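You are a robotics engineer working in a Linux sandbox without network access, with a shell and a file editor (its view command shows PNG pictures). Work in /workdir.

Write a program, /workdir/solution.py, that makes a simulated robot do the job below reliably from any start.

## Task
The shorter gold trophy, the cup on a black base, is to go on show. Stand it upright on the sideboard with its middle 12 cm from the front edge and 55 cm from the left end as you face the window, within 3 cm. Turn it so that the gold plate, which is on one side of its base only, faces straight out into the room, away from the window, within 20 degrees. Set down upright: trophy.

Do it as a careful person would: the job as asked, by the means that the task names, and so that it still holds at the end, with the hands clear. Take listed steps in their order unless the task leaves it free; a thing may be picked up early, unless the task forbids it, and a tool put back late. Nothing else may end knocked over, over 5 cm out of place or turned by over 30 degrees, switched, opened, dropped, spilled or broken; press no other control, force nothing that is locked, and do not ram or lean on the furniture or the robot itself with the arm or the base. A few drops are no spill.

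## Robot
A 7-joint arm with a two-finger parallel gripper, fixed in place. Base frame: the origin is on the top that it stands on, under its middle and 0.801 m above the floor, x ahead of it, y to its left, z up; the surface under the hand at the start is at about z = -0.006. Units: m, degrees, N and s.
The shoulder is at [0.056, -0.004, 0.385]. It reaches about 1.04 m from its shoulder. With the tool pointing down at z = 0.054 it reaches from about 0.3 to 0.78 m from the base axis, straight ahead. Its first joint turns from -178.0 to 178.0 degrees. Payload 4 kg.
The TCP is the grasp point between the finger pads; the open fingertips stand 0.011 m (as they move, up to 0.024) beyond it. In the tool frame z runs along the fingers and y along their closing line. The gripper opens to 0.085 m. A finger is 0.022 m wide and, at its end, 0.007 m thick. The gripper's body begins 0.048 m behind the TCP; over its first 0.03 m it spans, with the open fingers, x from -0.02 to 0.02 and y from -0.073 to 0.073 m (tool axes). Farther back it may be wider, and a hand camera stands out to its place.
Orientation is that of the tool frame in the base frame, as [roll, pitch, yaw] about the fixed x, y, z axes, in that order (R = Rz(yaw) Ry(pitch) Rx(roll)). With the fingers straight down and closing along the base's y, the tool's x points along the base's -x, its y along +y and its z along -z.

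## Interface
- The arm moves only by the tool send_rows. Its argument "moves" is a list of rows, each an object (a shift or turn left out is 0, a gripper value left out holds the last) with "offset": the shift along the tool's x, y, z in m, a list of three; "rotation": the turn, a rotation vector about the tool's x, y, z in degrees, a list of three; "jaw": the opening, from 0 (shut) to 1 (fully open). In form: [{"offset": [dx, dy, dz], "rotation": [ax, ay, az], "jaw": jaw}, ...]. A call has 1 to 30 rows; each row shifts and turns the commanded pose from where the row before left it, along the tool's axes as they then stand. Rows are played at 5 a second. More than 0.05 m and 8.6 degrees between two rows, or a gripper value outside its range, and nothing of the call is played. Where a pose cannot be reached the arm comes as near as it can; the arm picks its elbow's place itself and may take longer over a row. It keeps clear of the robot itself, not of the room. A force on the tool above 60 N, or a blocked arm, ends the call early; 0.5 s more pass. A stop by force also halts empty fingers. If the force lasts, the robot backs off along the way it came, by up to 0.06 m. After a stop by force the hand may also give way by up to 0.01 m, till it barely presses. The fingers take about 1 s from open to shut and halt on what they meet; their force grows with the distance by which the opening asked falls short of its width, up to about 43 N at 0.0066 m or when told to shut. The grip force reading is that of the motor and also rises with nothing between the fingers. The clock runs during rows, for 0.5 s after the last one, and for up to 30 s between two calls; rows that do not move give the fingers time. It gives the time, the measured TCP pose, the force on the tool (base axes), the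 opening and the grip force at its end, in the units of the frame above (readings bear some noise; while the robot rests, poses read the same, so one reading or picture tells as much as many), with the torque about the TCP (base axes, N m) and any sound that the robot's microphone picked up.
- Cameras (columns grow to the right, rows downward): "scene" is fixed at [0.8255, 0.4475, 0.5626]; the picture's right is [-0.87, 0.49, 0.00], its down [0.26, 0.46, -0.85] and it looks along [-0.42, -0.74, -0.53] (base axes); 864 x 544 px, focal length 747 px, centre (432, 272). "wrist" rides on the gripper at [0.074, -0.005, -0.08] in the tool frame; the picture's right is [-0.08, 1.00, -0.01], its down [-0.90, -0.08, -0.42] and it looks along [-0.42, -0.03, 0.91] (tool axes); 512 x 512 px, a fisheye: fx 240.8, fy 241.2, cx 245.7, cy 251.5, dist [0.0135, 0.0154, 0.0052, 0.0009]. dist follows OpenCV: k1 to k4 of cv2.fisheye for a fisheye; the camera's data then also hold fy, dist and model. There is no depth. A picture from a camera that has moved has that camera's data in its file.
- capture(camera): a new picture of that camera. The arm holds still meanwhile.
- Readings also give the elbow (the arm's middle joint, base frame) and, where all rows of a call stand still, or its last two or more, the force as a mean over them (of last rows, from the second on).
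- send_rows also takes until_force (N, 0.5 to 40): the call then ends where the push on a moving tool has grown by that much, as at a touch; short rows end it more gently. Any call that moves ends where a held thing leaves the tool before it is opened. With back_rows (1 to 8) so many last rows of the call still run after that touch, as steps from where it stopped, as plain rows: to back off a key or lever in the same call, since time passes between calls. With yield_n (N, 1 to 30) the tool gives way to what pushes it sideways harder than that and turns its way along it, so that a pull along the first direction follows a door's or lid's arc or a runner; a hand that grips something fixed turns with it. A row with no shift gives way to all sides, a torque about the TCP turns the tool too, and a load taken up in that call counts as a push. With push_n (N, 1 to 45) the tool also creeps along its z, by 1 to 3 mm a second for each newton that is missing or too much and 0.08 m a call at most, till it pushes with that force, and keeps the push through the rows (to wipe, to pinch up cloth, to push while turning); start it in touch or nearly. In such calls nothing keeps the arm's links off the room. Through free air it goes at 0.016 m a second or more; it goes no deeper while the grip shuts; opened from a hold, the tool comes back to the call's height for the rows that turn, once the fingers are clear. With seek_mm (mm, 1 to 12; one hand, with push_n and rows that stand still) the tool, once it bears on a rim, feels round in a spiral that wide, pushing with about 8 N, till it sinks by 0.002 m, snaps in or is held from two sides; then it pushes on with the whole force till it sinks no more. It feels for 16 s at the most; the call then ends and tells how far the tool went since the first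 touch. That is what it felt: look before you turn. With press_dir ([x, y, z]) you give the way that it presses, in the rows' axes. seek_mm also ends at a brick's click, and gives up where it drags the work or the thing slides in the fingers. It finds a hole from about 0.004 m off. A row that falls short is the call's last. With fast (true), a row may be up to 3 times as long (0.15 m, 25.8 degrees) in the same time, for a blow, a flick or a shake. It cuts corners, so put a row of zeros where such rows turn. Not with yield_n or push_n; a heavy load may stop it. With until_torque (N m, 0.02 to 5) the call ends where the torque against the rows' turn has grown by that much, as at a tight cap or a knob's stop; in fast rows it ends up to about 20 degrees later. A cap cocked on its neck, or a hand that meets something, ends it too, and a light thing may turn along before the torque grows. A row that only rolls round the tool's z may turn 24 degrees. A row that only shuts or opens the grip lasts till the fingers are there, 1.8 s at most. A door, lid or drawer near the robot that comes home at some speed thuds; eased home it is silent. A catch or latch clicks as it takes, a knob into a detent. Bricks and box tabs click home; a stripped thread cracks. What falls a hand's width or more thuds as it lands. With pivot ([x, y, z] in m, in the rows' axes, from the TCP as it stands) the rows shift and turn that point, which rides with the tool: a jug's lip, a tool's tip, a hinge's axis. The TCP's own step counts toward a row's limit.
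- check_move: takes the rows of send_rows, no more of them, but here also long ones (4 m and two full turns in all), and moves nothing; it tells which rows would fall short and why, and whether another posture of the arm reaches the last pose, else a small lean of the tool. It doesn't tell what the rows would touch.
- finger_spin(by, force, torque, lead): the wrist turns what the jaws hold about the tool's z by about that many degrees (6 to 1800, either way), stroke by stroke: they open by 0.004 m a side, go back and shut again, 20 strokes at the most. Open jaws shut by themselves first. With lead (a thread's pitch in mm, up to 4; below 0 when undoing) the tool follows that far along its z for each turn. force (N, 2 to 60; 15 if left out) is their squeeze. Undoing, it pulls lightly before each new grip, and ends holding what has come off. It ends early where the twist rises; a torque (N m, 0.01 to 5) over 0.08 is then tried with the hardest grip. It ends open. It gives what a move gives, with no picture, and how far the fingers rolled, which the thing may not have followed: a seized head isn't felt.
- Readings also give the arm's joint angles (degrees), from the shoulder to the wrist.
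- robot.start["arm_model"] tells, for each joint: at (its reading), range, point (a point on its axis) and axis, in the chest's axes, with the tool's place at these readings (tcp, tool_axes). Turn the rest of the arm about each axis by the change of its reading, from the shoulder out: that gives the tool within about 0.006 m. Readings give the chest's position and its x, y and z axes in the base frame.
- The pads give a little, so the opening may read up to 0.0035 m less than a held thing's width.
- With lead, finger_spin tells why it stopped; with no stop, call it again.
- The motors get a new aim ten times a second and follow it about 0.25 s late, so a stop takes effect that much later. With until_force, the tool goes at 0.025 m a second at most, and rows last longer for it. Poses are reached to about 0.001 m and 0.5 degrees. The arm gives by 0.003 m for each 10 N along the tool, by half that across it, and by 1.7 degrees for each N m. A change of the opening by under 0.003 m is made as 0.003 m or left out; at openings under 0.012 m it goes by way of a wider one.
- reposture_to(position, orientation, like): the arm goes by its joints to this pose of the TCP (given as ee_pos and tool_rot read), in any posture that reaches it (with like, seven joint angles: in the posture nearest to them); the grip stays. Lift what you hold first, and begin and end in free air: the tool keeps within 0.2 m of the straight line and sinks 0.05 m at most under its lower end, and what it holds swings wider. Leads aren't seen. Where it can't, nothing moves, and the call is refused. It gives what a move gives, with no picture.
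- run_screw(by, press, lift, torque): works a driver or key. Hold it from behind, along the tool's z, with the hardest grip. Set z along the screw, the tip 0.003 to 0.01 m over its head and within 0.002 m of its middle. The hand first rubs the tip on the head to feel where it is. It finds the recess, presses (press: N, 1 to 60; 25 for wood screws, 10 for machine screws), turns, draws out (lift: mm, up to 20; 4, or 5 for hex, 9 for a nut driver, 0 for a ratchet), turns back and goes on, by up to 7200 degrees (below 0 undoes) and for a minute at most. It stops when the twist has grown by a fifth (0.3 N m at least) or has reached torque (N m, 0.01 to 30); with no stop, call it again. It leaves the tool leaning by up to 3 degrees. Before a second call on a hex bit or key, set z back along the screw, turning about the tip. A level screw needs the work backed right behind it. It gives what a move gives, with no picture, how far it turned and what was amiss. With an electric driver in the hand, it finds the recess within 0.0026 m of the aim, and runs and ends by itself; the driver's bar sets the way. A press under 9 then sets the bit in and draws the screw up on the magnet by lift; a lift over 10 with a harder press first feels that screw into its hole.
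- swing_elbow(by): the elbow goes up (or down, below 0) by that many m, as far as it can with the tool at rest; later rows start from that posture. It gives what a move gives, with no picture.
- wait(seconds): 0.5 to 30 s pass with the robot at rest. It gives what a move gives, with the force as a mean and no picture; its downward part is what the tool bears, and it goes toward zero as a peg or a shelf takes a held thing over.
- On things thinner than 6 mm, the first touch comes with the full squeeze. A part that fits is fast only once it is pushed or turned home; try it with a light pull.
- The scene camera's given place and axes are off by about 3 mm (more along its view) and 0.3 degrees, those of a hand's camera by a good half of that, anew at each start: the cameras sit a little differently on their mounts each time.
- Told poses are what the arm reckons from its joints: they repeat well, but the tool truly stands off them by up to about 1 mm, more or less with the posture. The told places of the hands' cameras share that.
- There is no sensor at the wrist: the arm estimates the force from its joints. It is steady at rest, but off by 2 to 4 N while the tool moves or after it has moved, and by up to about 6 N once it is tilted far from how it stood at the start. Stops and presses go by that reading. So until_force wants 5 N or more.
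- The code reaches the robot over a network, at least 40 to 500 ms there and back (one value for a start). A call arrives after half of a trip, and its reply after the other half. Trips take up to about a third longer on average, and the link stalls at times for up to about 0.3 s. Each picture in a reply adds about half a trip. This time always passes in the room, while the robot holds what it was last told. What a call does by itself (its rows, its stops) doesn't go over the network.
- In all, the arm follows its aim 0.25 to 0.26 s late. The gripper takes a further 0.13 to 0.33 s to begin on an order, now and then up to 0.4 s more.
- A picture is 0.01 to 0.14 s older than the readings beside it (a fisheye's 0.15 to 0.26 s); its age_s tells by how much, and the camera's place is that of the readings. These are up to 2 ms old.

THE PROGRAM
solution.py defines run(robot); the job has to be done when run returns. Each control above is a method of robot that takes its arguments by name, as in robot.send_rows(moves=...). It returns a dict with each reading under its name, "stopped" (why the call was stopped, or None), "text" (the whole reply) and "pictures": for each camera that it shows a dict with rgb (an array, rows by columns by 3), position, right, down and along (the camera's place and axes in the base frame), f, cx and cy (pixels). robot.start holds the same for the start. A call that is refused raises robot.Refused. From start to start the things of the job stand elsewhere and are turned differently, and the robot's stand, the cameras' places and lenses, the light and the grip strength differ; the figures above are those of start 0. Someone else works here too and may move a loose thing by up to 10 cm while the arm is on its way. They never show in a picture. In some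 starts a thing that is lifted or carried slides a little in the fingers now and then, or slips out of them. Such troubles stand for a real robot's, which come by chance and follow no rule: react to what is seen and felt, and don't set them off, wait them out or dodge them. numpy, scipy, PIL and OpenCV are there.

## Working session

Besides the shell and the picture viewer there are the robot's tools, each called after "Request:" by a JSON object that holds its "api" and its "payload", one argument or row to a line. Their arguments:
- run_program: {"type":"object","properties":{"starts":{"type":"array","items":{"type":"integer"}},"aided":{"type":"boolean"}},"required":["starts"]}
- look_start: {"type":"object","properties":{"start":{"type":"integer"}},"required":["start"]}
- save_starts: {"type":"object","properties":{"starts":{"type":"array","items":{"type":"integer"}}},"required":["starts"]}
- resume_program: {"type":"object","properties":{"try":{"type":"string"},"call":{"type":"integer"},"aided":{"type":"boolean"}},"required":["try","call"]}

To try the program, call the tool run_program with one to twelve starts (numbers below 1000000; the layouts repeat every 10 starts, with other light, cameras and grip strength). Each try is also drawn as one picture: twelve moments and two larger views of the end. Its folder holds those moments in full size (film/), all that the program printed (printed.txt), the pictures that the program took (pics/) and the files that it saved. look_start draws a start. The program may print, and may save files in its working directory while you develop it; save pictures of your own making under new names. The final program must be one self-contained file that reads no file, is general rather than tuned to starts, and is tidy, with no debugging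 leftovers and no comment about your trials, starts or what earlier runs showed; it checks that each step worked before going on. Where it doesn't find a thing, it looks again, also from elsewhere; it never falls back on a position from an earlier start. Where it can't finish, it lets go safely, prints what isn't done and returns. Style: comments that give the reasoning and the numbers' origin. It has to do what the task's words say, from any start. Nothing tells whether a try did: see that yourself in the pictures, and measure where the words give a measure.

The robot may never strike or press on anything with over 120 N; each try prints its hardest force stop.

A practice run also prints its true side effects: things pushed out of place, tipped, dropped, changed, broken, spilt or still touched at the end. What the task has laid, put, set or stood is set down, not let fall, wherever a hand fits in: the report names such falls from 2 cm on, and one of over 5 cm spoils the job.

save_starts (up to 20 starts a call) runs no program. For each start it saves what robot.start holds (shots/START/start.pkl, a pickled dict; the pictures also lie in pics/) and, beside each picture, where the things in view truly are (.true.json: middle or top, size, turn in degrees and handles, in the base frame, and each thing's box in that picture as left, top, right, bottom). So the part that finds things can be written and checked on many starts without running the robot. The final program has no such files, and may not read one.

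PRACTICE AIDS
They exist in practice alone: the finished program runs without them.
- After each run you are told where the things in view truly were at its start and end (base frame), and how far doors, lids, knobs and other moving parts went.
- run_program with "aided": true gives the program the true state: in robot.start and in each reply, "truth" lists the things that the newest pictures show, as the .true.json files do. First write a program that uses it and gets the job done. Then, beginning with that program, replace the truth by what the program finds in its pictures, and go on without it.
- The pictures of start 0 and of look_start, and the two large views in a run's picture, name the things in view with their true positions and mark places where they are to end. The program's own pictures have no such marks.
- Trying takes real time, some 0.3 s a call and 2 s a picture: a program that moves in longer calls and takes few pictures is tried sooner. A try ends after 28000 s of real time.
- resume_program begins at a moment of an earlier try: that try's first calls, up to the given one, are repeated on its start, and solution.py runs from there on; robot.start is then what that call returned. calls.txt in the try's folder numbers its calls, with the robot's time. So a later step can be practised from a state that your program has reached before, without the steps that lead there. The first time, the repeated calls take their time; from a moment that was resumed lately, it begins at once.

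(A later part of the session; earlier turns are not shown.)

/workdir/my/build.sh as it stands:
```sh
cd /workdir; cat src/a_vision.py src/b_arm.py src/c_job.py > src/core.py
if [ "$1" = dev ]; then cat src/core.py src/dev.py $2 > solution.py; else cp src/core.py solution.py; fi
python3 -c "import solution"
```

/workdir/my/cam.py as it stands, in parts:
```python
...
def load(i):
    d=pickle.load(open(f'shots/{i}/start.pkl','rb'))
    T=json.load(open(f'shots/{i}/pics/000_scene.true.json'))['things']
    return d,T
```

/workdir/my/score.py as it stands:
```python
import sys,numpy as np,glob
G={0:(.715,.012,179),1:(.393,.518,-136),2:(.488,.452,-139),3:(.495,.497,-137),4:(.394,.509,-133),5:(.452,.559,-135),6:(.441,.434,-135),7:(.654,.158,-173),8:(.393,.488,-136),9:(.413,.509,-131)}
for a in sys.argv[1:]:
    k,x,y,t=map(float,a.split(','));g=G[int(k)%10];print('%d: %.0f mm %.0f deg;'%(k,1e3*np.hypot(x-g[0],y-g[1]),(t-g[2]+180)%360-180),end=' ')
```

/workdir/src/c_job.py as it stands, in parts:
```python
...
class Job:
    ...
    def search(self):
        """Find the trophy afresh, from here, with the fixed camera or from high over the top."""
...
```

```bash
cd /workdir && sed -n 801,1146p solution.py
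```

```text
        return np.r_[self.board.point(ahead, behind_front, OVERHEAD), heading, leaning(heading, lean)]

    def go_to(self, end):
        """Take the shortest of a few routes that keeps clear of everything; False if none does."""
        start = self.arm.pose
        ways_round = [np.r_[shift, 0, 0, 0] for shift in (0.06 * UP, 0.1 * self.board.out + 0.04 * UP,
                                                          0.04 * UP - 0.1 * self.board.along)]
        routes = [[start, *leave, *middle, *arrive, end]
                  for leave in [[]] + [[start + shift] for shift in ways_round]
                  for middle in ([], [self.overlook(0.55, 0.1, 20)])
                  for arrive in [[]] + [[end + shift] for shift in ways_round]]
        ends = np.array([start, end])
        least_gap = min(0.025, self.clearance(ends).min() - 0.003)
        least_ease = min(0, self.arm.ease(ends).min()) - 3
        for route in sorted(routes, key=lambda r: length(np.diff(r, axis=0)[:, :3]).sum() + 0.02 * len(r)):
            way = np.concatenate([np.linspace(a, b, 30) for a, b in zip(route, route[1:])])
            if self.clearance(way).min() > least_gap and self.arm.ease(way).min() > least_ease:
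                self.arm.travel(*route[1:])
                return True
        return False

    # Measuring the sideboard

    def survey(self):
        """Measure the sideboard from high over it, and note what stands on it."""
        room = View(self.robot.start["pictures"]["scene"])
        # The robot stands on the narrow top, right of the work. So of the room's four directions, the one
        # nearest to the trophy, or failing that to where the fixed camera looks, leads to the left end.
        work = find_trophy(room, 0.0)
        if work is None:
            work = room.origin - room.axes[:, 2] * (room.origin[Z] - 0.1) / room.axes[Z, 2]
        toward_work = bearing(work)
        self.board = Board(toward_work + wrap(room_heading([room, self.arm.first_view]) - toward_work, 90))

        # The hand may start close to the window. It comes over the robot's own line
        # first, and only there swings its cameras round.
        start, first = self.arm.pose, self.overlook(0.55, 0.0, 30)
        roll = np.clip(self.arm.bends(start)[2], -110, 110)
        self.arm.travel(np.r_[self.board.point(0.48, 0.0, OVERHEAD), self.board.heading + roll, 0, 0], first)

        views, fitted = [], None
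        # Places as (ahead, behind the front edge, lean), far apart for a good cross bearing.
        places = [(0.55, 0.03, 30), (0.8, 0.1, 45), (0.62, 0.28, 35), (0.9, 0.04, 50), (0.7, 0.18, 30), (0.85, 0.2, 50)]
        while fitted is None:
            views.append(self.arm.look())
            edge = np.concatenate([front_points(view, self.board) for view in views])
            if len(edge):
                self.board.front = np.median(edge @ self.board.out)
                fitted = fit_board(views, self.board) if len(views) >= 4 else None
            if fitted is None:
                if not places:
                    raise CannotFinish("the sideboard's front edge and left end were not found")
                ahead, behind_front, lean = places.pop(0)
                self.arm.travel(self.overlook(ahead, behind_front if len(edge) else 0.0, lean))
        self.board = fitted
        self.low_things = low_obstacles(views, self.board)
        self.note(room, precise=False)
        for view in [self.arm.first_view] + views:
            self.note(view)

    # Looking the trophy over

    def viewpoint(self, sides, used):
        """A pose that shows as many of these sides of the base as can be, unlike the `used` ones."""
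        trophy = self.trophy
        around, distance, height, swivel, lean = combinations(
            np.arange(0, 360, 15), (0.08, 0.14, 0.2), (0.06, 0.12), np.arange(-180, 180, 30), (0, 12, 24, 36, 48)).T
        places = trophy[:3] + level(around) * distance[:, None] + np.outer(trophy[HEIGHT] + height, UP)
        radial = bearing(places - self.arm.shoulder)
        poses = np.c_[places, radial + wrap(around + swivel - radial), leaning(radial, lean)]
        poses = poses[(self.arm.ease(poses) > 3) & (self.clearance(poses) > 0.035)]
        hull = np.concatenate([0.25 * level(np.arange(0, 360, 45)) + share * UP for share in (0, 0.4, 0.7, 1.03)])
        poses = poses[self.arm.would_see(poses, on_trophy(trophy, hull))]
        if not len(poses):
            return None
        eyes = self.arm.eyes(poses)
        # Reckoned for a coarser lens, so that a good pose has some sharpness to spare.
        worth = sum(legibility(eyes, 0.85 * self.arm.first_view.lens["f"], trophy, side) for side in sides)
        for eye in used:
            worth[length(eyes - eye) < 0.07] = 0
        effort = length(poses[:, :3] - self.arm.pose[:3]) + np.abs(poses[:, HEADING] - self.arm.pose[HEADING]) / 400
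        best = np.argmax(worth - 0.2 * effort)
        return poses[best] if worth[best] > 0.4 else None

    def search(self):
        """Find the trophy afresh, from here, with the fixed camera or from high over the top."""
        for place in (None, (0.55, 0.15, 25), (0.72, 0.03, 30), (0.5, 0.28, 10), (0.6, -0.1, 20), (0.7, 0.2, 30)):
            if place and not self.go_to(self.overlook(*place)):
                continue
            view = self.arm.look()
            if self.note(view) or self.note(self.arm.look_from_room(), precise=False):
                return
            if self.trophy is not None:
                fallen = find_fallen_trophy(view, self.board, self.trophy[HEIGHT])
                if fallen is not None and self.stand_up(fallen) and self.note(self.arm.look()):
                    return
        raise CannotFinish("no gold cup on a black base is seen standing on the sideboard")

    def inspect(self, expected_sides=None):
        """Look round the base till the plate's side is known, or no other side can be seen.

        Three bare sides are enough to plan with, but the job counts as done only once
        the plate itself has been seen.
        """
        used = []
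        for _ in range(6):
            sides = self.open_sides()
            seems_done = self.off_goal() < PLACE_TOLERANCE and np.abs(self.turns_needed()).min() < TURN_TOLERANCE
            if len(sides) == 1 and (self.plate.max() > 0.5 or not seems_done):
                return
            pose = self.viewpoint(sides if used or expected_sides is None else expected_sides, used)
            if pose is None:
                return
            used.append(self.arm.eyes(pose))
            if self.go_to(pose):
                self.search()

    # Planning the grip and the carry

    def track(self, turn):
        """Upright poses of the trophy from where it is to the goal, bowed round what is in the way."""
        start = np.r_[self.trophy[:2], self.board.top]
        way = self.board.goal() - start
        share = np.linspace(0, 1, 13)
        things = self.low_things
        if self.tall is not None:
            things = np.r_[things, self.tall + TALL_RADIUS * level(np.arange(0, 360, 20))]

        def room(line):
            gaps = np.minimum(self.board.behind_front(line), BOARD_DEPTH - self.board.behind_front(line))
            if len(things):
                gaps = np.minimum(gaps, cKDTree(things).query(line)[0])
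            # The base's corners sweep 4 cm; 3 cm beyond that is room enough.
            return -(np.minimum(gaps - 0.07, 0) ** 2).sum()

        line = max((start + np.outer(share, way) + np.outer(bow * np.sin(np.pi * share), np.cross(UP, unit(way)))
                    for bow in (0, 0.03, -0.03, 0.06, -0.06, 0.12, -0.12)), key=room)
        # Most of the turn comes late, once the hand has left the wall and the other trophy.
        return np.c_[line, self.trophy[HEADING] + turn * share ** 2, np.zeros((len(share), 2))]

    def plan_grip(self):
        """The pose in which to take the cup, and the turn to give it.

        Where no grip allows the whole turn, part of it is left for a second grip.
        """
        rim = rim_of(self.trophy)
        roll, lean = combinations(np.arange(-130, 131, 10), np.arange(-45, 46, 5)).T
        grips = grips_on(rim, bearing(rim - self.arm.shoulder) + roll, lean, GRIP_DEPTH)
        options = []
        for whole in self.turns_needed():
            for turn in (whole, whole - 360 * np.sign(whole), whole / 2, 0.0, 90.0, -90.0):
                left_over = abs(wrap(whole - turn))
                options.append((turn, raised(self.track(turn), LIFT), (40 + 0.1 * left_over) * (left_over > 1)))
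        # A forward lean of over 15 degrees brings the camera over the cup, which then hides its base.
        awkward = np.abs(lean) + 20 * (lean > 15)
        for tried in self.tried_grips:  # what got nowhere from this very place is not simply repeated
            awkward += 10 * (np.abs(grips - tried) < [0.02, 0.02, 0.02, 25, 12, 12]).all(1)
        best, least = None, np.inf
        for grip, awkwardness in zip(grips, awkward):
            reaching = self.strain(np.linspace(grip, raised(grip, HOVER), 3))
            for turn, track, penalty in options:
                cost = awkwardness + 0.04 * abs(turn) + penalty
                if cost + reaching < least:
                    cost += max(reaching, self.strain(carried(grip, self.trophy, track)))
                    if cost < least:
                        best, least = (grip, turn), cost
        if best is None:
            raise CannotFinish("the trophy stands where the hand cannot take it safely")
        return best

    # Handling

    def close_on_rim(self):
        """The jaws are asked for little less than the rim's width: told to shut, they could shoot a slipping cup out."""
        self.arm.set_opening(2 * RIM_RADIUS * self.trophy[HEIGHT] - SQUEEZE)
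        return self.grips_rim()

    def grips_rim(self):
        """Whether the fingers press on something as wide as the rim, allowing for the pads' give."""
        width_fits = abs(self.arm.opening - 2 * RIM_RADIUS * self.trophy[HEIGHT]) < 0.006
        return width_fits and self.arm.reading["grip_force"] > 5

    def take(self, grip):
        """Come down over the cup and grip its rim; False if things no longer stand as planned."""
        planned = self.trophy
        self.tried_grips.append(grip)
        if not self.go_to(raised(grip, HOVER)):
            return False
        # The second look is taken with the fingertips just over the rim.
        for height in (0.035, 0.0):
            view = self.arm.look()
            if not (self.note(view) or self.note_rim(view, [X, Y, HEIGHT])):
                return False
            shift = rim_of(self.trophy) - rim_of(planned)
            moved = length(shift) > 0.015 or abs(self.trophy[HEADING] - planned[HEADING]) > 12
            if moved or self.clearance(grip, mind_cup=False) < 0:
                return False
            self.at_cup = True
            if not self.arm.feel_toward(raised(grip, height) + np.r_[shift, 0, 0, 0]):
                return False
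        return self.close_on_rim()

    def see_held(self):
        """Measure how the trophy hangs in the hand; False if it is not felt and seen there."""
        if not self.grips_rim():
            return False
        view, expected, most = self.arm.look(), self.trophy, 0.0
        closing_line = tool_axes(self.arm.pose)[:, 1]
        # It may have slid down, or swung about the line between the pads.
        for swing, slide in itertools.product((0, 4, -4, 8, -8, 12, -12, 16, -16, 21, -21, 26, -26), (0, 0.012)):
            axes = Rotation.from_rotvec(swing * closing_line, degrees=True).as_matrix() @ axes_of(expected)
            foot = rim_of(expected) - slide * UP - RIM_LEVEL * expected[HEIGHT] * axes[:, 2]
            seen, cup, base = fit_trophy(view, np.r_[pose_of(foot, axes, expected[HEADING]), expected[HEIGHT]], HELD)
            if convincing(cup, base) and cup + base > most:
                self.trophy, most = seen, cup + base
            if most > 1.7:
                break
        return most > 0 or self.note_rim(view, [X, Y, Z])

    def move_held(self, places):
        """Bring the held trophy through these poses and look at it; False if that went wrong."""
        hand, trophy = self.arm.pose, self.trophy
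        # The hand takes out a tilt by leaning. Where it has no room for that, the cup swings back by its weight.
        for held in (trophy, upright_under(rim_of(trophy), trophy[HEADING], trophy[HEIGHT])):
            stations = carried(hand, held, places)
            if self.clearance(stations, mind_cup=False).min() > 0 and self.arm.ease(stations).min() > -8:
                arrived = self.arm.glide(stations)
                self.trophy = np.r_[carried(held, hand, self.arm.pose[None])[0], trophy[HEIGHT]]
                return self.see_held() and arrived
        return False

    def hangs_crooked(self):
        """Whether it tilts by more than a quarter of the 16 degrees or so at which it would topple."""
        return length(self.trophy[[TILT_X, TILT_Y]]) > 4

    def carry(self, turn):
        """Lift the cup and take it to the goal in stages of about 8 cm or 80 degrees.

        It stops early, to be set down and gripped anew, once it hangs crooked or
        has slid so far that it could leave the pads before it met the top.
        """
        track = raised(self.track(turn), LIFT)
        progress = np.cumsum(length(np.diff(track[:, :3], axis=0)) / 0.08 + np.abs(np.diff(track[:, HEADING])) / 80)
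        for stage in [track[:1]] + np.split(track[1:], np.flatnonzero(np.diff(progress // 1)) + 1):
            if not self.move_held(stage):
                print("The carry is broken off." if self.grips_rim() else "The cup has slipped out of the fingers.")
                return
            hand = self.arm.pose
            if self.hangs_crooked() or (rim_of(self.trophy) - hand[:3]) @ tool_axes(hand)[:, 2] > PAD_END - LIFT:
                print("The cup has slid in the fingers, so it is set down.")
                return

    def set_down(self):
        """Right the held cup over its base, and lower it till the top is felt to bear it."""
        for _ in range(3):
            if self.grips_rim() and self.hangs_crooked():
                self.move_held(np.r_[self.trophy[:2], self.board.top + LIFT / 2, self.trophy[HEADING], 0, 0][None])
        corners = on_trophy(self.trophy, combinations([-BASE_HALF, BASE_HALF], [-BASE_HALF, BASE_HALF], [0]))
        touching = raised(self.arm.pose, min(self.board.top - corners[:, Z].min(), 0))
        for _ in range(3):
            if not self.grips_rim():
                return
            touched = not self.arm.feel_toward(raised(touching, -0.01), step=0.0015, force=5)
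            # The force reading wanders by up to 4 N, so a stop well above the top is tried again.
            if not touched or self.arm.pose[Z] < touching[Z] + 0.004:
                return

    def let_go(self):
        """Set down what is held, open, and take the hand up clear of the cup."""
        if not self.at_cup:
            return
        self.set_down()
        self.arm.set_opening(FULL_OPENING)
        self.trophy[[Z, TILT_X, TILT_Y]] = self.board.top, 0, 0
        hand = self.arm.pose
        self.arm.follow(straight(hand, raised(hand, rim_of(self.trophy)[Z] - GRIP_DEPTH + HOVER - hand[Z]), step=0.012))
        self.at_cup = False

    def plan_raising(self, fallen):
        """The hand's poses along the arc on which a fallen cup's rim rises about the edge of its base."""
        rim, edge = rim_of(fallen), np.r_[fallen[:2], self.board.top]
        toward, radial = bearing(rim - edge), bearing(rim - self.arm.shoulder)
        angles = np.linspace(0, length(fallen[[TILT_X, TILT_Y]]), 13)
        arc = edge + Rotation.from_rotvec(np.outer(angles, level(toward - 90)), degrees=True).apply(rim - edge)
        headings, leans = combinations(radial + wrap(toward - radial + np.array([0, 180])), np.arange(-40, 41, 5)).T
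        # A shallow grip keeps the fingertips off the top.
        ways = grips_on(rim, headings, leans, 0.004)[:, None] + np.c_[arc - rim, np.zeros_like(arc)]
        costs = np.abs(leans) + [self.strain(np.r_[way, raised(way[:1], 2 * HOVER)]) for way in ways]
        if np.isinf(costs.min()):
            raise CannotFinish("the trophy lies where the hand cannot raise it safely")
        return ways[costs.argmin()]

    def stand_up(self, fallen):
        """Raise a fallen trophy by its rim, which turns between the pads; False if it was not gripped."""
        self.trophy, self.plate = fallen, np.zeros(4)
        if not self.go_to(raised(self.plan_raising(fallen)[0], 2 * HOVER)):
            return False
        fallen = find_fallen_trophy(self.arm.look(), self.board, fallen[HEIGHT])
        if fallen is None:
            return False
        way = self.plan_raising(fallen)
        self.trophy, self.at_cup = fallen, True
        gripped = self.go_to(raised(way[0], HOVER)) and self.arm.feel_toward(way[0]) and self.close_on_rim()
        if gripped:
            self.arm.glide(way[1:])
            self.trophy = upright_under(rim_of(fallen) + self.arm.pose[:3] - way[0, :3], fallen[HEADING], fallen[HEIGHT])
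            self.see_held()
        self.let_go()
        return gripped

    def do(self):
        """Measure, then take, carry, set down and check until the trophy is on show."""
        self.survey()
        if self.trophy is None:
            self.search()
        self.inspect()
        for _ in range(15):  # one grip will do, unless the cup slips or is moved
            if self.on_show():
                break
            grip, turn = self.plan_grip()
            final_heading = self.trophy[HEADING] + turn
            if self.take(grip):
                self.carry(final_heading - self.trophy[HEADING])
            self.let_go()
            self.search()
            sides = self.open_sides()
            if self.off_goal() < PLACE_TOLERANCE:
                self.plate[:] = 0  # the result is judged by new pictures alone
            self.inspect(sides)
        if not self.on_show():
            raise CannotFinish("the trophy is still not in its place with the plate to the room")
        self.go_to(self.overlook(0.5, 0.1, 20))  # the hand ends high, well clear of everything


def run(robot):
    job = Job(robot)
    try:
        job.do()
    except (CannotFinish, robot.Refused) as trouble:
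        job.let_go()
        print(f"Not done, the trophy is not on show: {trouble}.")
        return
    place = job.trophy[:3]
    print(f"Done: the trophy stands {100 * job.board.behind_front(place):.1f} cm from the front edge and "
          f"{100 * (job.board.end - place @ job.board.along):.1f} cm from the left end, "
          f"its plate {abs(job.turns_needed()[0]):.1f} degrees from straight out.")
```

Request:
{"api": "run_program", "payload": {
  "starts": [4000,4101,4202,4303,4404,4505,4606,4707,4808,4909,5010,5117]
}}

```text
start 4000: the program ran to its end; ended at 81 s after 32 calls; force stops 0; side effects: none; picture: runs/020_start4000/film.png
truly, at the start (base frame, m): trophy middle [0.531, -0.16, 0.085], turned 109.0 degrees; sideboard top top [0.114, -0.081, -0.006], turned 179.0 degrees
truly, at the end (base frame, m): trophy middle [0.718, 0.011, 0.085], turned 179.0 degrees; sideboard top top [0.114, -0.081, -0.006], turned 179.0 degrees
truly, parts that move: louvred window shutter slides from 0 (shut) to 560 (open) mm: 0 at the start, 0 to 0 on the way, 0 at the end; disc player power button slides from 0 (shut) to 3 (open) mm: -0 at the start, -0 to -0 on the way, -0 at the end; disc player play button slides from 0 (shut) to 3 (open) mm: -0 at the start, -0 to -0 on the way, -0 at the end
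Done: the trophy stands 12.6 cm from the front edge and 54.7 cm from the left end, its plate 0.2 degrees from straight out.

start 4101: the program ran to its end; ended at 128 s after 60 calls; force stops 0; side effects: none; picture: runs/020_start4101/film.png
truly, at the start (base frame, m): trophy middle [0.528, 0.463, 0.096], turned 146.0 degrees
truly, at the end (base frame, m): trophy middle [0.392, 0.517, 0.096], turned -141.0 degrees
truly, parts that move: disc player power button slides from 0 (shut) to 3 (open) mm: -0 at the start, -0 to -0 on the way, -0 at the end; disc player play button slides from 0 (shut) to 3 (open) mm: -0 at the start, -0 to -0 on the way, -0 at the end; disc player eject button slides from 0 (shut) to 3 (open) mm: -0 at the start, -0 to -0 on the way, -0 at the end; louvred window shutter slides from 0 (shut) to 560 (open) mm: 0 at the start, 0 to 0 on the way, 0 at the end; disc tray slides from 0 (shut) to 148 (open) mm: 0 at the start, 0 to 0 on the way, 0 at the end
The cup has slid in the fingers, so it is set down.
The cup has slid in the fingers, so it is set down.
The cup has slid in the fingers, so it is set down.
Done: the trophy stands 12.4 cm from the front edge and 55.0 cm from the left end, its plate 4.5 degrees from straight out.

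start 4202: the program ran to its end; ended at 111 s after 50 calls; force stops 0; side effects: none; picture: runs/020_start4202/film.png
truly, at the start (base frame, m): trophy middle [0.521, 0.234, 0.091], turned -53.0 degrees; sideboard top top [0.104, -0.02, -0.007], turned -139.0 degrees
truly, at the end (base frame, m): trophy middle [0.5, 0.444, 0.091], turned -139.0 degrees; sideboard top top [0.104, -0.02, -0.007], turned -139.0 degrees
truly, parts that move: louvred window shutter slides from 0 (shut) to 560 (open) mm: 0 at the start, 0 to 0 on the way, 0 at the end; disc player power button slides from 0 (shut) to 3 (open) mm: -0 at the start, -0 to -0 on the way, -0 at the end; disc player play button slides from 0 (shut) to 3 (open) mm: -0 at the start, -0 to -0 on the way, -0 at the end; disc player eject button slides from 0 (shut) to 3 (open) mm: -0 at the start, -0 to -0 on the way, -0 at the end
The cup has slipped out of the fingers.
Done: the trophy stands 13.0 cm from the front edge and 54.9 cm from the left end, its plate 0.1 degrees from straight out.

start 4303: the program ran to its end; ended at 67 s after 28 calls; force stops 0; side effects: none; picture: runs/020_start4303/film.png
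truly, at the start (base frame, m): trophy middle [0.592, 0.537, 0.096], turned -102.0 degrees; sideboard top top [0.128, 0.011, -0.001], turned -137.0 degrees; disc player power button middle [0.639, 0.604, 0.029], slid to -0.0 (shut 0.0, open 0.003); trophy middle [0.758, 0.339, 0.161], turned -137.0 degrees; disc player play button middle [0.664, 0.628, 0.029], slid to -0.0 (shut 0.0, open 0.003)
truly, at the end (base frame, m): trophy middle [0.496, 0.492, 0.096], turned -137.0 degrees; sideboard top top [0.128, 0.011, -0.001], turned -137.0 degrees
truly, parts that move: disc player power button slides from 0 (shut) to 3 (open) mm: -0 at the start, -0 to -0 on the way, -0 at the end; disc player play button slides from 0 (shut) to 3 (open) mm: -0 at the start, -0 to -0 on the way, -0 at the end; disc player eject button slides from 0 (shut) to 3 (open) mm: -0 at the start, -0 to -0 on the way, -0 at the end; disc tray slides from 0 (shut) to 148 (open) mm: 0 at the start, 0 to 0 on the way, 0 at the end
Done: the trophy stands 12.1 cm from the front edge and 54.9 cm from the left end, its plate 0.8 degrees from straight out.

start 4404: the program ran to its end; ended at 95 s after 44 calls; force stops 0; side effects: none; picture: runs/020_start4404/film.png
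truly, at the start (base frame, m): trophy middle [0.444, 0.641, 0.101], turned 159.0 degrees; trophy middle [0.667, 0.378, 0.171], turned -133.0 degrees
truly, at the end (base frame, m): trophy middle [0.394, 0.511, 0.101], turned -133.0 degrees
truly, parts that move: disc player power button slides from 0 (shut) to 3 (open) mm: -0 at the start, -0 to -0 on the way, -0 at the end; disc player play button slides from 0 (shut) to 3 (open) mm: -0 at the start, -0 to -0 on the way, -0 at the end; disc player eject button slides from 0 (shut) to 3 (open) mm: -0 at the start, -0 to -0 on the way, -0 at the end; louvred window shutter slides from 0 (shut) to 560 (open) mm: 0 at the start, 0 to 0 on the way, 0 at the end; disc tray slides from 0 (shut) to 148 (open) mm: 0 at the start, 0 to 0 on the way, 0 at the end
The cup has slid in the fingers, so it is set down.
Done: the trophy stands 12.1 cm from the front edge and 55.0 cm from the left end, its plate 0.0 degrees from straight out.

start 4505: the program ran to its end; ended at 66 s after 31 calls; force stops 0; side effects: none; picture: runs/020_start4505/film.png
truly, at the start (base frame, m): trophy middle [0.462, 0.648, 0.1], turned -43.0 degrees; sideboard top top [0.102, 0.061, -0.003], turned -135.0 degrees; trophy middle [0.717, 0.417, 0.17], turned -135.0 degrees; disc player power button middle [0.587, 0.676, 0.027], slid to -0.0 (shut 0.0, open 0.003)
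truly, at the end (base frame, m): trophy middle [0.452, 0.555, 0.1], turned -136.0 degrees; sideboard top top [0.102, 0.061, -0.003], turned -135.0 degrees
truly, parts that move: disc player power button slides from 0 (shut) to 3 (open) mm: -0 at the start, -0 to -0 on the way, -0 at the end; disc player eject button slides from 0 (shut) to 3 (open) mm: -0 at the start, -0 to -0 on the way, -0 at the end; disc tray slides from 0 (shut) to 148 (open) mm: 0 at the start, 0 to 0 on the way, 0 at the end; disc player play button slides from 0 (shut) to 3 (open) mm: -0 at the start, -0 to -0 on the way, -0 at the end
Done: the trophy stands 12.8 cm from the front edge and 54.9 cm from the left end, its plate 0.0 degrees from straight out.

start 4606: the program ran to its end; ended at 104 s after 47 calls; force stops 0; side effects: none; picture: runs/020_start4606/film.png
truly, at the start (base frame, m): trophy middle [0.542, 0.342, 0.083], turned -94.0 degrees; sideboard top top [0.09, -0.064, -0.01], turned -135.0 degrees; trophy middle [0.709, 0.286, 0.146], turned -135.0 degrees
truly, at the end (base frame, m): trophy middle [0.449, 0.428, 0.083], turned -135.0 degrees; sideboard top top [0.09, -0.064, -0.01], turned -135.0 degrees
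truly, parts that move: louvred window shutter slides from 0 (shut) to 560 (open) mm: 0 at the start, 0 to 0 on the way, 0 at the end; disc player power button slides from 0 (shut) to 3 (open) mm: -0 at the start, -0 to -0 on the way, -0 at the end; disc player play button slides from 0 (shut) to 3 (open) mm: -0 at the start, -0 to -0 on the way, -0 at the end; disc player eject button slides from 0 (shut) to 3 (open) mm: -0 at the start, -0 to -0 on the way, -0 at the end; disc tray slides from 0 (shut) to 148 (open) mm: 0 at the start, 0 to 0 on the way, 0 at the end
The cup has slid in the fingers, so it is set down.
Done: the trophy stands 12.8 cm from the front edge and 54.5 cm from the left end, its plate 0.3 degrees from straight out.

start 4707: the program ran to its end; ended at 83 s after 37 calls; force stops 0; side effects: none; picture: runs/020_start4707/film.png
truly, at the start (base frame, m): trophy middle [0.528, 0.187, 0.086], turned -46.0 degrees; sideboard top top [0.071, -0.019, -0.009], turned -173.0 degrees; trophy middle [0.773, -0.128, 0.149], turned -173.0 degrees
truly, at the end (base frame, m): trophy middle [0.652, 0.151, 0.086], turned -174.0 degrees; sideboard top top [0.071, -0.019, -0.009], turned -173.0 degrees
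truly, parts that move: louvred window shutter slides from 0 (shut) to 560 (open) mm: 0 at the start, 0 to 0 on the way, 0 at the end; disc player power button slides from 0 (shut) to 3 (open) mm: -0 at the start, -0 to -0 on the way, -0 at the end; disc player play button slides from 0 (shut) to 3 (open) mm: -0 at the start, -0 to -0 on the way, -0 at the end; disc player eject button slides from 0 (shut) to 3 (open) mm: -0 at the start, -0 to -0 on the way, -0 at the end; disc tray slides from 0 (shut) to 148 (open) mm: 0 at the start, 0 to 0 on the way, 0 at the end
Done: the trophy stands 12.3 cm from the front edge and 55.2 cm from the left end, its plate 0.2 degrees from straight out.

start 4808: the program ran to its end; ended at 116 s after 48 calls; force stops 0; side effects: none; picture: runs/020_start4808/film.png
truly, at the start (base frame, m): trophy middle [0.513, 0.215, 0.096], turned -165.0 degrees
truly, at the end (base frame, m): trophy middle [0.391, 0.49, 0.096], turned -136.0 degrees
truly, parts that move: louvred window shutter slides from 0 (shut) to 560 (open) mm: 0 at the start, 0 to 0 on the way, 0 at the end; disc player power button slides from 0 (shut) to 3 (open) mm: -0 at the start, -0 to -0 on the way, -0 at the end; disc player play button slides from 0 (shut) to 3 (open) mm: -0 at the start, -0 to -0 on the way, -0 at the end; disc player eject button slides from 0 (shut) to 3 (open) mm: -0 at the start, -0 to -0 on the way, -0 at the end; disc tray slides from 0 (shut) to 148 (open) mm: 0 at the start, 0 to 0 on the way, 0 at the end
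The cup has slid in the fingers, so it is set down.
Done: the trophy stands 12.2 cm from the front edge and 54.7 cm from the left end, its plate 0.6 degrees from straight out.

start 4909: the program ran to its end; ended at 114 s after 48 calls; force stops 0; side effects: none; picture: runs/020_start4909/film.png
truly, at the start (base frame, m): trophy middle [0.522, 0.331, 0.087], turned -168.0 degrees; sideboard top top [0.092, -0.011, -0.007], turned -131.0 degrees
truly, at the end (base frame, m): trophy middle [0.412, 0.507, 0.087], turned -132.0 degrees
truly, parts that move: disc player power button slides from 0 (shut) to 3 (open) mm: -0 at the start, -0 to -0 on the way, -0 at the end; disc player play button slides from 0 (shut) to 3 (open) mm: -0 at the start, -0 to -0 on the way, -0 at the end; disc player eject button slides from 0 (shut) to 3 (open) mm: -0 at the start, -0 to -0 on the way, -0 at the end; louvred window shutter slides from 0 (shut) to 560 (open) mm: 0 at the start, 0 to 0 on the way, 0 at the end; disc tray slides from 0 (shut) to 148 (open) mm: 0 at the start, 0 to 0 on the way, 0 at the end
The cup has slid in the fingers, so it is set down.
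The cup has slid in the fingers, so it is set down.
Done: the trophy stands 12.3 cm from the front edge and 55.0 cm from the left end, its plate 0.4 degrees from straight out.

start 5010: the program ran to its end; ended at 71 s after 32 calls; force stops 0; side effects: none; picture: runs/020_start5010/film.png
truly, at the start (base frame, m): trophy middle [0.531, -0.16, 0.085], turned 109.0 degrees; sideboard top top [0.114, -0.081, -0.006], turned 179.0 degrees; trophy middle [0.796, -0.277, 0.147], turned 179.0 degrees
truly, at the end (base frame, m): trophy middle [0.71, 0.014, 0.085], turned 179.0 degrees; sideboard top top [0.114, -0.081, -0.006], turned 179.0 degrees
truly, parts that move: disc player power button slides from 0 (shut) to 3 (open) mm: -0 at the start, -0 to -0 on the way, -0 at the end; disc player play button slides from 0 (shut) to 3 (open) mm: -0 at the start, -0 to -0 on the way, -0 at the end
Done: the trophy stands 12.3 cm from the front edge and 55.0 cm from the left end, its plate 0.4 degrees from straight out.

start 5117: the program ran to its end; ended at 94 s after 44 calls; force stops 0; side effects: none; picture: runs/020_start5117/film.png
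truly, at the start (base frame, m): trophy middle [0.528, 0.187, 0.086], turned -46.0 degrees; sideboard top top [0.071, -0.019, -0.009], turned -173.0 degrees; trophy middle [0.773, -0.127, 0.149], turned -173.0 degrees
truly, at the end (base frame, m): trophy middle [0.65, 0.148, 0.086], turned -173.0 degrees
truly, parts that move: disc player power button slides from 0 (shut) to 3 (open) mm: -0 at the start, -0 to -0 on the way, -0 at the end; disc player play button slides from 0 (shut) to 3 (open) mm: -0 at the start, -0 to -0 on the way, -0 at the end; louvred window shutter slides from 0 (shut) to 560 (open) mm: 0 at the start, 0 to 0 on the way, 0 at the end; disc player eject button slides from 0 (shut) to 3 (open) mm: -0 at the start, -0 to -0 on the way, -0 at the end
The cup has slid in the fingers, so it is set down.
Done: the trophy stands 12.6 cm from the front edge and 55.4 cm from the left end, its plate 0.8 degrees from straight out.
```

```bash
cd /workdir && python3 my/score.py 4000,.718,.011,179 4101,.392,.517,-141 4202,.5,.444,-139 4303,.496,.492,-137 4404,.394,.511,-133 4505,.452,.555,-136 4606,.449,.428,-135 4707,.652,.151,-174 4808,.391,.49,-136 4909,.412,.507,-132 5010,.71,.014,179 5117,.65,.148,-173; echo; cat runs/020_start4202/calls.txt | cut -c1-150; ls runs/020_start4202/pics
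```

```text
4000: 3 mm 0 deg; 4101: 1 mm -5 deg; 4202: 14 mm 0 deg; 4303: 5 mm 0 deg; 4404: 2 mm 0 deg; 4505: 4 mm -1 deg; 4606: 10 mm 0 deg; 4707: 7 mm -1 deg; 4808: 3 mm 0 deg; 4909: 2 mm -1 deg; 5010: 5 mm 0 deg; 5117: 11 mm 0 deg; 
1 4.1 s send_rows
2 8.8 s send_rows
3 8.9 s capture
4 11.0 s send_rows
5 11.0 s capture
6 13.9 s send_rows
7 14.0 s capture
8 16.9 s send_rows
9 16.9 s capture
10 26.1 s send_rows
11 28.2 s reposture_to
12 28.3 s capture
13 33.3 s send_rows
14 33.3 s capture
15 36.5 s send_rows
16 36.6 s capture
17 40.2 s send_rows
18 42.8 s send_rows
19 44.8 s send_rows
20 44.8 s capture
21 48.1 s send_rows
22 48.2 s capture
23 51.9 s send_rows
24 51.9 s capture
25 55.4 s send_rows
26 55.5 s capture
27 59.7 s send_rows
28 63.0 s send_rows
29 65.2 s send_rows
30 65.3 s capture
31 71.3 s send_rows
32 72.8 s reposture_to
33 72.9 s capture
34 78.6 s send_rows
35 78.7 s capture
36 82.2 s send_rows
37 82.3 s capture
38 86.0 s send_rows
39 88.2 s send_rows
40 90.2 s send_rows
41 90.2 s capture
42 92.3 s send_rows
43 92.4 s capture
44 95.9 s send_rows
45 98.7 s send_rows
46 101.3 s send_rows
47 101.3 s capture
48 107.2 s send_rows
49 107.2 s capture
50 110.9 s send_rows
000_scene.json
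000_scene.png
000_wrist.json
000_wrist.png
004_wrist.json
004_wrist.png
006_wrist.json
006_wrist.png
009_wrist.json
009_wrist.png
011_wrist.json
011_wrist.png
015_wrist.json
015_wrist.png
018_wrist.json
018_wrist.png
020_wrist.json
020_wrist.png
025_wrist.json
025_wrist.png
028_wrist.json
028_wrist.png
030_wrist.json
030_wrist.png
033_wrist.json
033_wrist.png
038_wrist.json
038_wrist.png
042_wrist.json
042_wrist.png
045_wrist.json
045_wrist.png
047_wrist.json
047_wrist.png
052_wrist.json
052_wrist.png
055_wrist.json
055_wrist.png
060_wrist.json
060_wrist.png
063_wrist.json
063_wrist.png
```

View /workdir/runs/020_start4202/film.png

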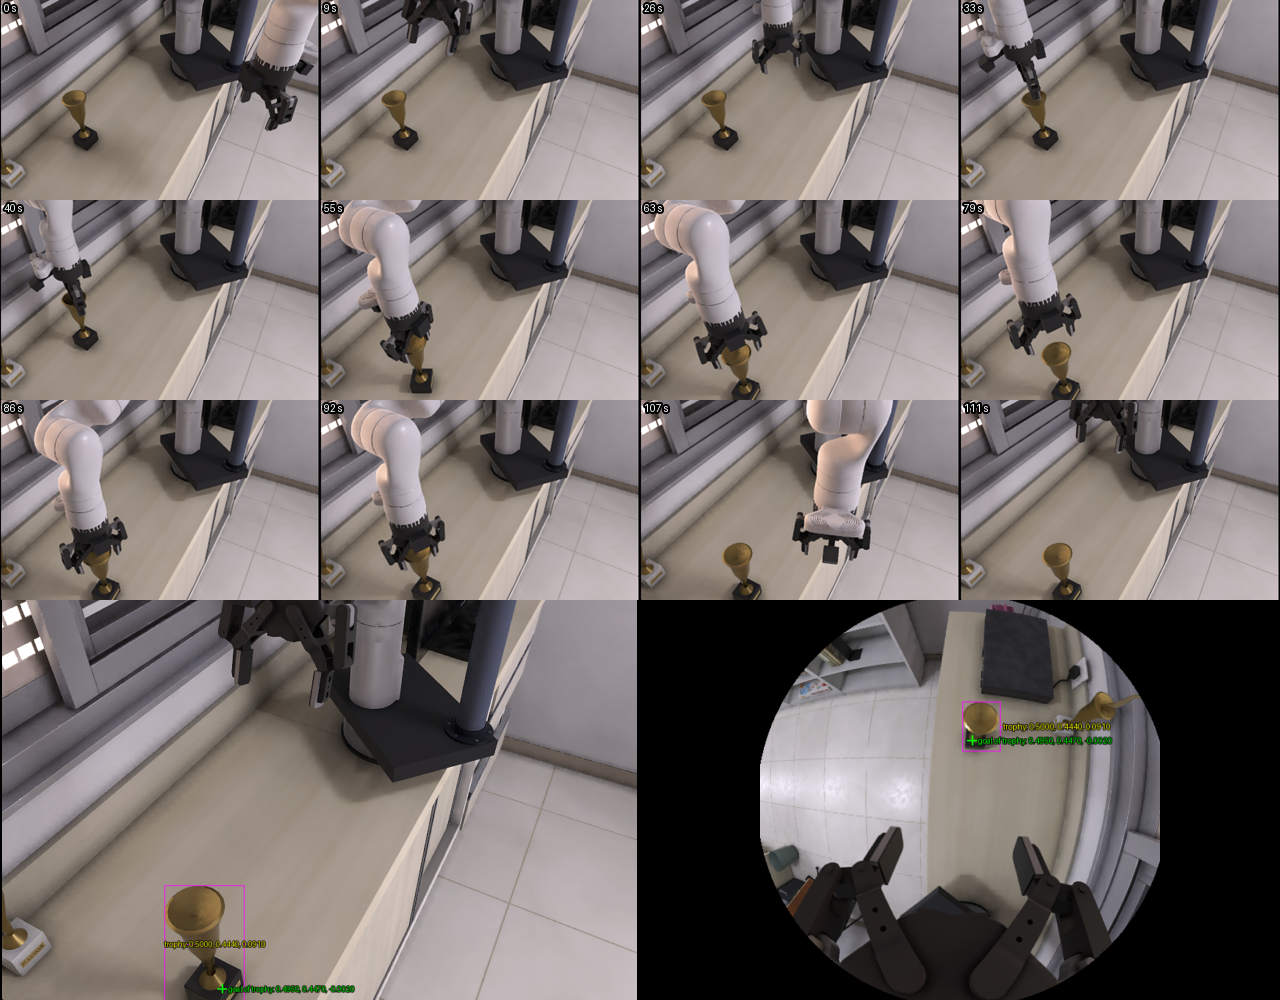

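```bash
cd /workdir && ls runs/020_start4202 runs/020_start4202/film && python3 - <<'E'
from PIL import Image
import numpy as np, glob
tiles=[]
for d in sorted(glob.glob('runs/020_*')):
    im=Image.open(d+'/film.png').convert('RGB'); a=np.asarray(im).astype(int)
    g=(a[...,1]>200)&(a[...,0]<80)&(a[...,2]<80); g[:600]=0; g[:,:640]=0
    ys,xs=np.nonzero(g)
    if not len(ys): print(d,'none'); continue
    y=int(np.median(ys)); x=xs.min()
    tiles.append(im.crop((x-10,y-28,x+170,y+14)).resize((720,168),Image.LANCZOS)); print(d)
W=Image.new('RGB',(1440,168*((len(tiles)+1)//2)))
for i,t in enumerate(tiles): W.paste(t,((i%2)*720,(i//2)*168))
W.save('my/goals020.png')
E
```

```text
runs/020_start4202:
calls.txt
film
film.png
pics
printed.txt
solution.py

runs/020_start4202/film:
00_0s.png
01_9s.png
02_26s.png
03_33s.png
04_40s.png
05_55s.png
06_63s.png
07_79s.png
08_86s.png
09_92s.png
10_107s.png
11_111s.png
runs/020_start4000
runs/020_start4101
runs/020_start4202
runs/020_start4303
runs/020_start4404
runs/020_start4505
runs/020_start4606
runs/020_start4707
runs/020_start4808 none
runs/020_start4909
runs/020_start5010
runs/020_start5117
```

View /workdir/my/goals020.png

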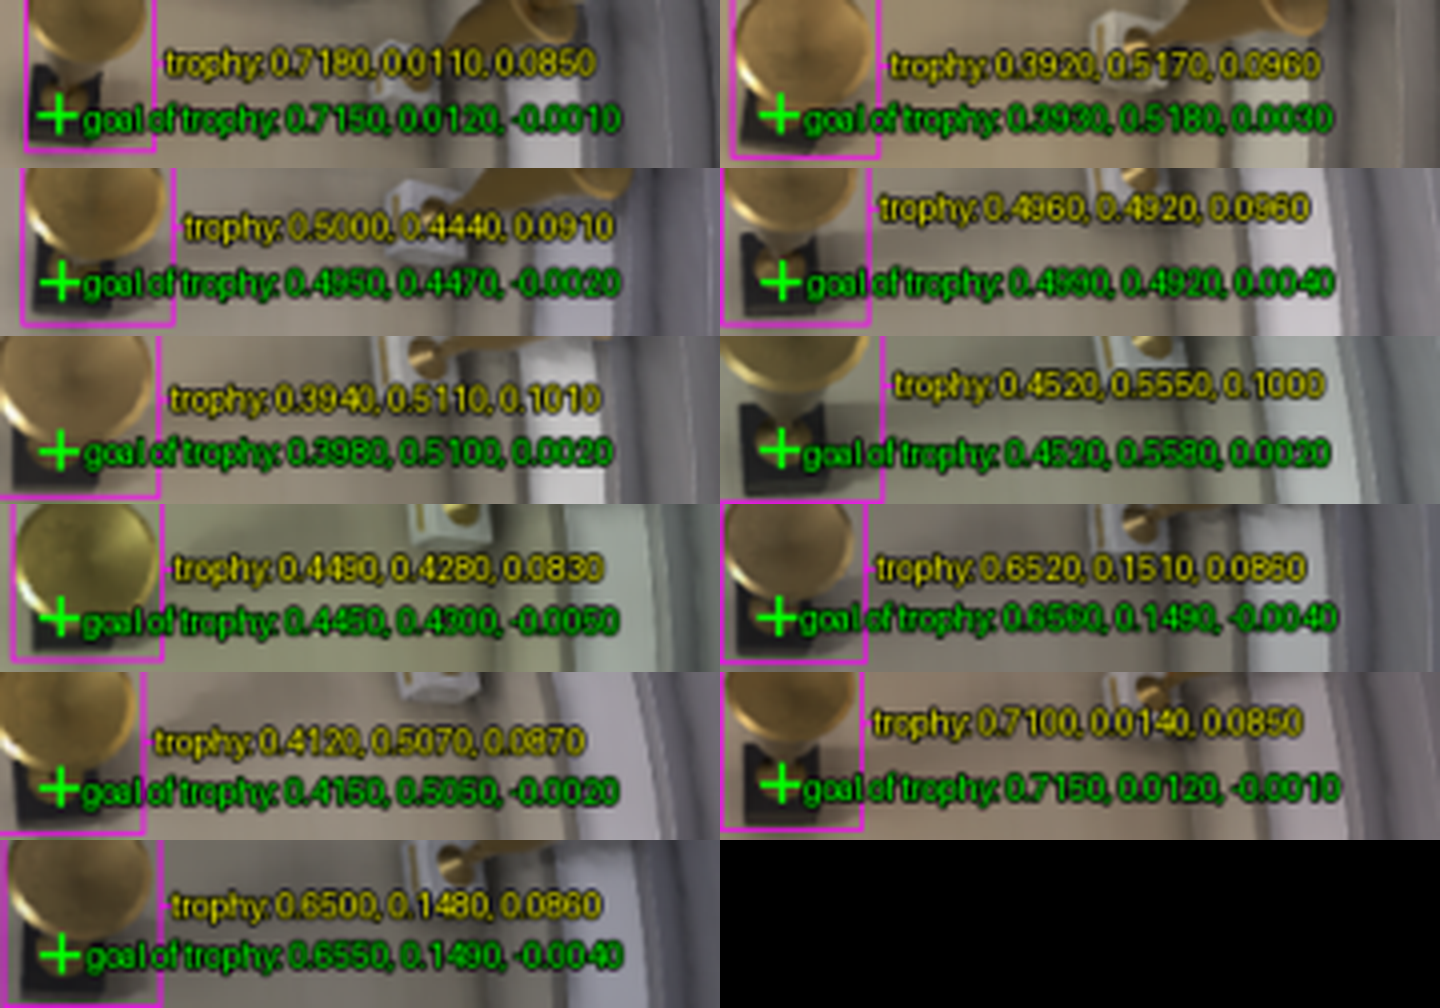

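View /workdir/runs/020_start4808/film.png

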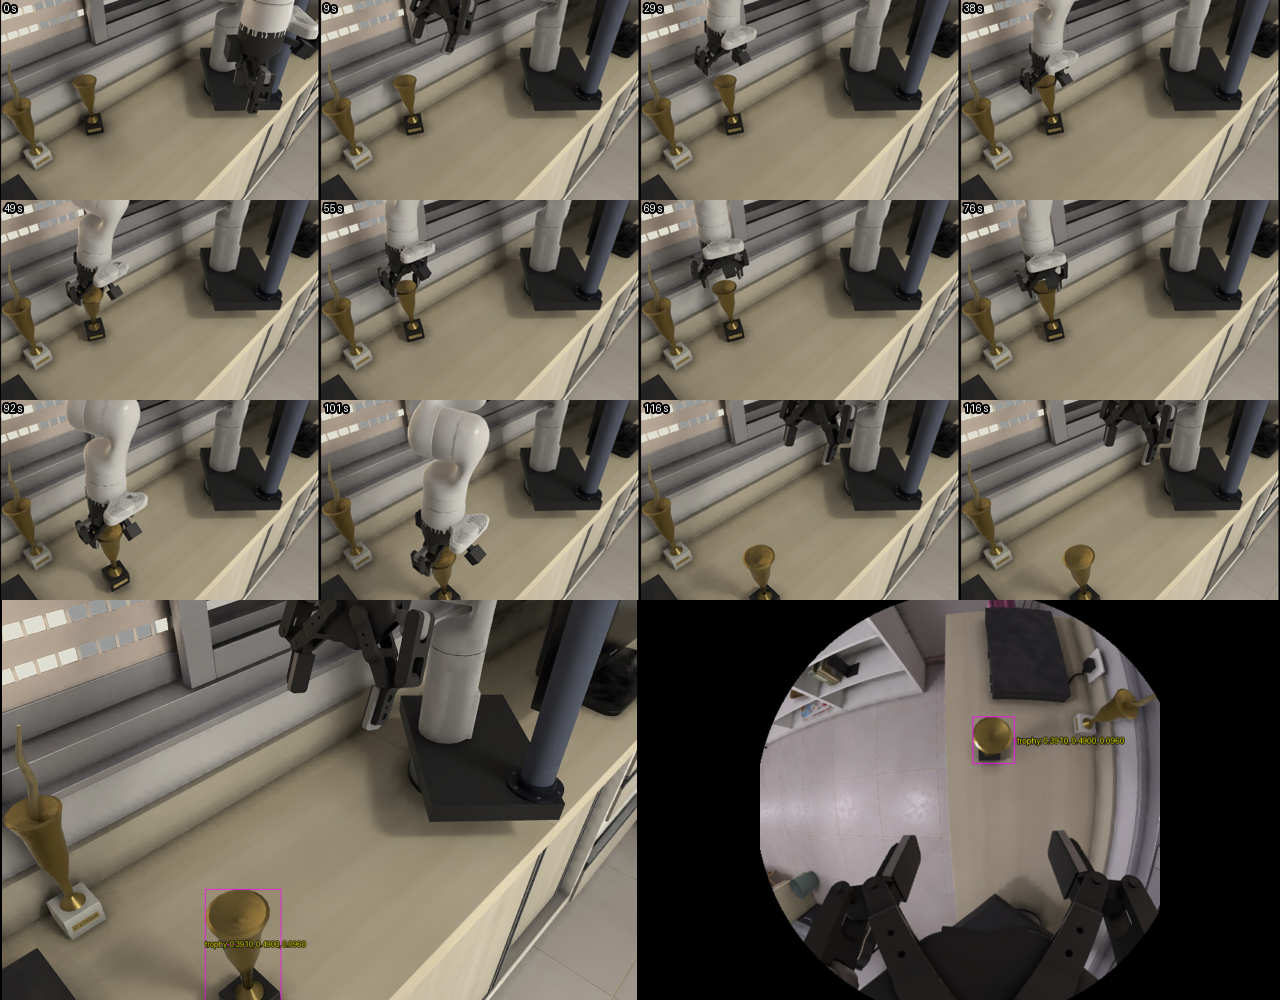

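```bash
cd /workdir && sed -i 's/^G=.*/G={0:(.715,.012,179),1:(.393,.518,-136),2:(.495,.447,-139),3:(.499,.492,-137),4:(.398,.510,-133),5:(.452,.558,-135),6:(.445,.430,-135),7:(.656,.149,-173),8:(.393,.488,-136),9:(.416,.506,-131)}/' my/score.py; cat runs/020_start4808/calls.txt | tail -8; cat src/dev.py
```

```text
41 96.6 s capture
42 100.5 s send_rows
43 103.5 s send_rows
44 106.4 s send_rows
45 106.8 s capture
46 110.4 s send_rows
47 110.8 s capture
48 116.2 s send_rows


# ---- development wrapper (not part of the final program)
import pickle, traceback
np.set_printoptions(precision=4, suppress=True, linewidth=200)
_run = run
class Spy:
    def __init__(s, robot):
        s._r = robot; s.start = robot.start; s.Refused = robot.Refused; s.log = [('start', {}, robot.start)]; s.state = robot.start
    def __getattr__(s, name):
        def call(**kw):
            r = getattr(s._r, name)(**kw)
            t = [x for x in r.get('truth', []) if x['name'] == 'trophy' and x['size'][2] < .25]
            t = (t[0]['centre'], t[0]['yaw'], t[0]['tilt'], t[0]['foot_top_z']) if t else ''
            if name == 'capture':
                r['state'] = {k: v for k, v in s.state.items() if k != 'pictures'}
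                print(len(s.log), 'cap', kw['camera'], t)
            else:
                s.state = r
                extra = [(k, r[k]) for k in r if k not in s.start and not k.startswith(('joints allow', 'mean force', 'stopped', 'truth'))]
                print(len(s.log), name, len(kw.get('moves', [])), r['time_s'], r['ee_pos'], np.round(r['joint angles']).astype(int), 'F', r['ft_force'], r['width'], r['grip_force'], (r['stopped'] or '')[:90], extra or '', t)
            s.log.append((name, kw, r))
            return r
        return call
def _wrap(cls, name, show):
    f = getattr(cls, name)
    def g(self, *a, **k):
        r = f(self, *a, **k); print('   >', name, show(self, r)); return r
    setattr(cls, name, g)
_wrap(Job, 'note', lambda j, r: f'{r} {j.trophy} plate {j.plate.round(2)} tall {j.tall}')
_wrap(Job, 'see_held', lambda j, r: f'{r} {j.trophy} rim {(on_trophy(j.trophy, RIM_LEVEL * UP) - j.arm.pose[:3]) @ tool_axes(j.arm.pose)}')
_wrap(Job, 'survey', lambda j, r: f'heading {j.board.heading:.2f} front {j.board.front:.4f} end {j.board.end:.4f} top {j.board.top:.4f} goal {j.board.goal()} low {len(j.low_things)}')
_wrap(Job, 'plan_grip', lambda j, r: f'{r} gap {j.clearance(r[0], False):.3f}')
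_wrap(Job, 'note_rim', lambda j, r: f'{r} {j.trophy}')
_wrap(Job, 'stand_up', lambda j, r: f'{r}')
_wrap(Job, 'plan_raising', lambda j, r: f'{r[0]}')
_wrap(Arm, 'travel', lambda a, r: f'bends {np.round(a.bends(a.pose))}')
def run(robot):
    spy = Spy(robot)
    try:
        _run(spy)
    except Exception:
        print(traceback.format_exc())
    pickle.dump(spy.log, open('log.pkl', 'wb'))
    print(' \n' * 1400)
```

```bash
cd /workdir && python3 - <<'E'
import json,glob,pickle,numpy as np,re
seen={}
def add(k,t):
    for x in t:
        if 'sideboard' in x['name'] or 'goal' in x['name']:
            seen.setdefault((k%10,x['name']),x)
for f in glob.glob('shots/*/**/*.true.json',recursive=True):
    k=int(re.search(r'shots/(\d+)',f).group(1)); t=json.load(open(f))
    add(k,t if isinstance(t,list) else t.get('things',[]))
for f in glob.glob('runs/*[18]/log.pkl'):
    k=int(re.search(r'start(\d+)',f).group(1))
    try: L=pickle.load(open(f,'rb'))
    except Exception: continue
    for e in L:
        if isinstance(e,tuple) and len(e)==3 and isinstance(e[2],dict): add(k,e[2].get('truth',[]))
for k in sorted(seen): print(k,{a:b for a,b in seen[k].items() if a not in('name','box')})
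E
sh my/build.sh dev src/topple.py
```

```text
(0, 'sideboard top') {'top': [0.114, -0.081, -0.006], 'size': [2.2, 0.4], 'yaw': 179.0}
(1, 'sideboard top') {'top': [0.031, 0.029, -0.002], 'size': [2.2, 0.4], 'yaw': -136.0}
(2, 'sideboard top') {'top': [0.104, -0.02, -0.007], 'size': [2.2, 0.4], 'yaw': -139.0}
(3, 'sideboard top') {'top': [0.128, 0.011, -0.001], 'size': [2.2, 0.4], 'yaw': -137.0}
(5, 'sideboard top') {'top': [0.102, 0.061, -0.003], 'size': [2.2, 0.4], 'yaw': -135.0}
(6, 'sideboard top') {'top': [0.09, -0.064, -0.01], 'size': [2.2, 0.4], 'yaw': -135.0}
(7, 'sideboard top') {'top': [0.071, -0.019, -0.009], 'size': [2.2, 0.4], 'yaw': -173.0}
(8, 'sideboard top') {'top': [0.032, -0.002, -0.003], 'size': [2.2, 0.4], 'yaw': -136.0}
(9, 'sideboard top') {'top': [0.092, -0.011, -0.007], 'size': [2.2, 0.4], 'yaw': -131.0}
```

Request:
{"api": "look_start", "payload": {
  "start": 4808
}}

```text
time_s: 0.0
ee_pos: [0.1346, 0.4395, 0.3196]
tool_rot: [180.0, 0.1, 180.0]
ft_force: [0.0, 0.0, 0.0]
wrist_torque: [0.0, 0.0, 0.0]
width: 0.0853
grip_force: 0.0
joint angles: [75.2, 23.5, -7.3, 93.6, 3.3, 63.0, 96.7]
elbow: [0.108, 0.1602, 0.7711]
chest position: [0.0001, 0.0002, 0.3848]
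chest axes: [[1.0, 0.0002, 0.0], [-0.0002, 1.0, 0.0], [0.0, 0.0, 1.0]]
pictures: runs/021_start4808/pics/000_scene.png, runs/021_start4808/pics/000_wrist.png
```

```bash
cd /workdir && python3 - <<'E'
import numpy as np
T={0:(.114,-.081,179),1:(.031,.029,-136),2:(.104,-.02,-139),3:(.128,.011,-137),5:(.102,.061,-135),6:(.09,-.064,-135),7:(.071,-.019,-173),8:(.032,-.002,-136),9:(.092,-.011,-131)}
G={0:(.715,.012),1:(.393,.518),2:(.495,.447),3:(.499,.492),5:(.452,.558),6:(.445,.430),7:(.656,.149),8:(.393,.488),9:(.416,.506)}
for k,(x,y,t) in T.items():
    a=np.radians(t+180); d=np.subtract(G[k],(x,y)); print(k,'along %.3f out %.3f'%(d@[np.cos(a),np.sin(a)],d@[-np.sin(a),np.cos(a)]))
E
```

```text
0 along 0.599 out 0.103
1 along 0.600 out 0.100
2 along 0.601 out 0.096
3 along 0.599 out 0.099
5 along 0.599 out 0.104
6 along 0.600 out 0.098
7 along 0.601 out 0.095
8 along 0.600 out 0.102
9 along 0.603 out 0.095
```

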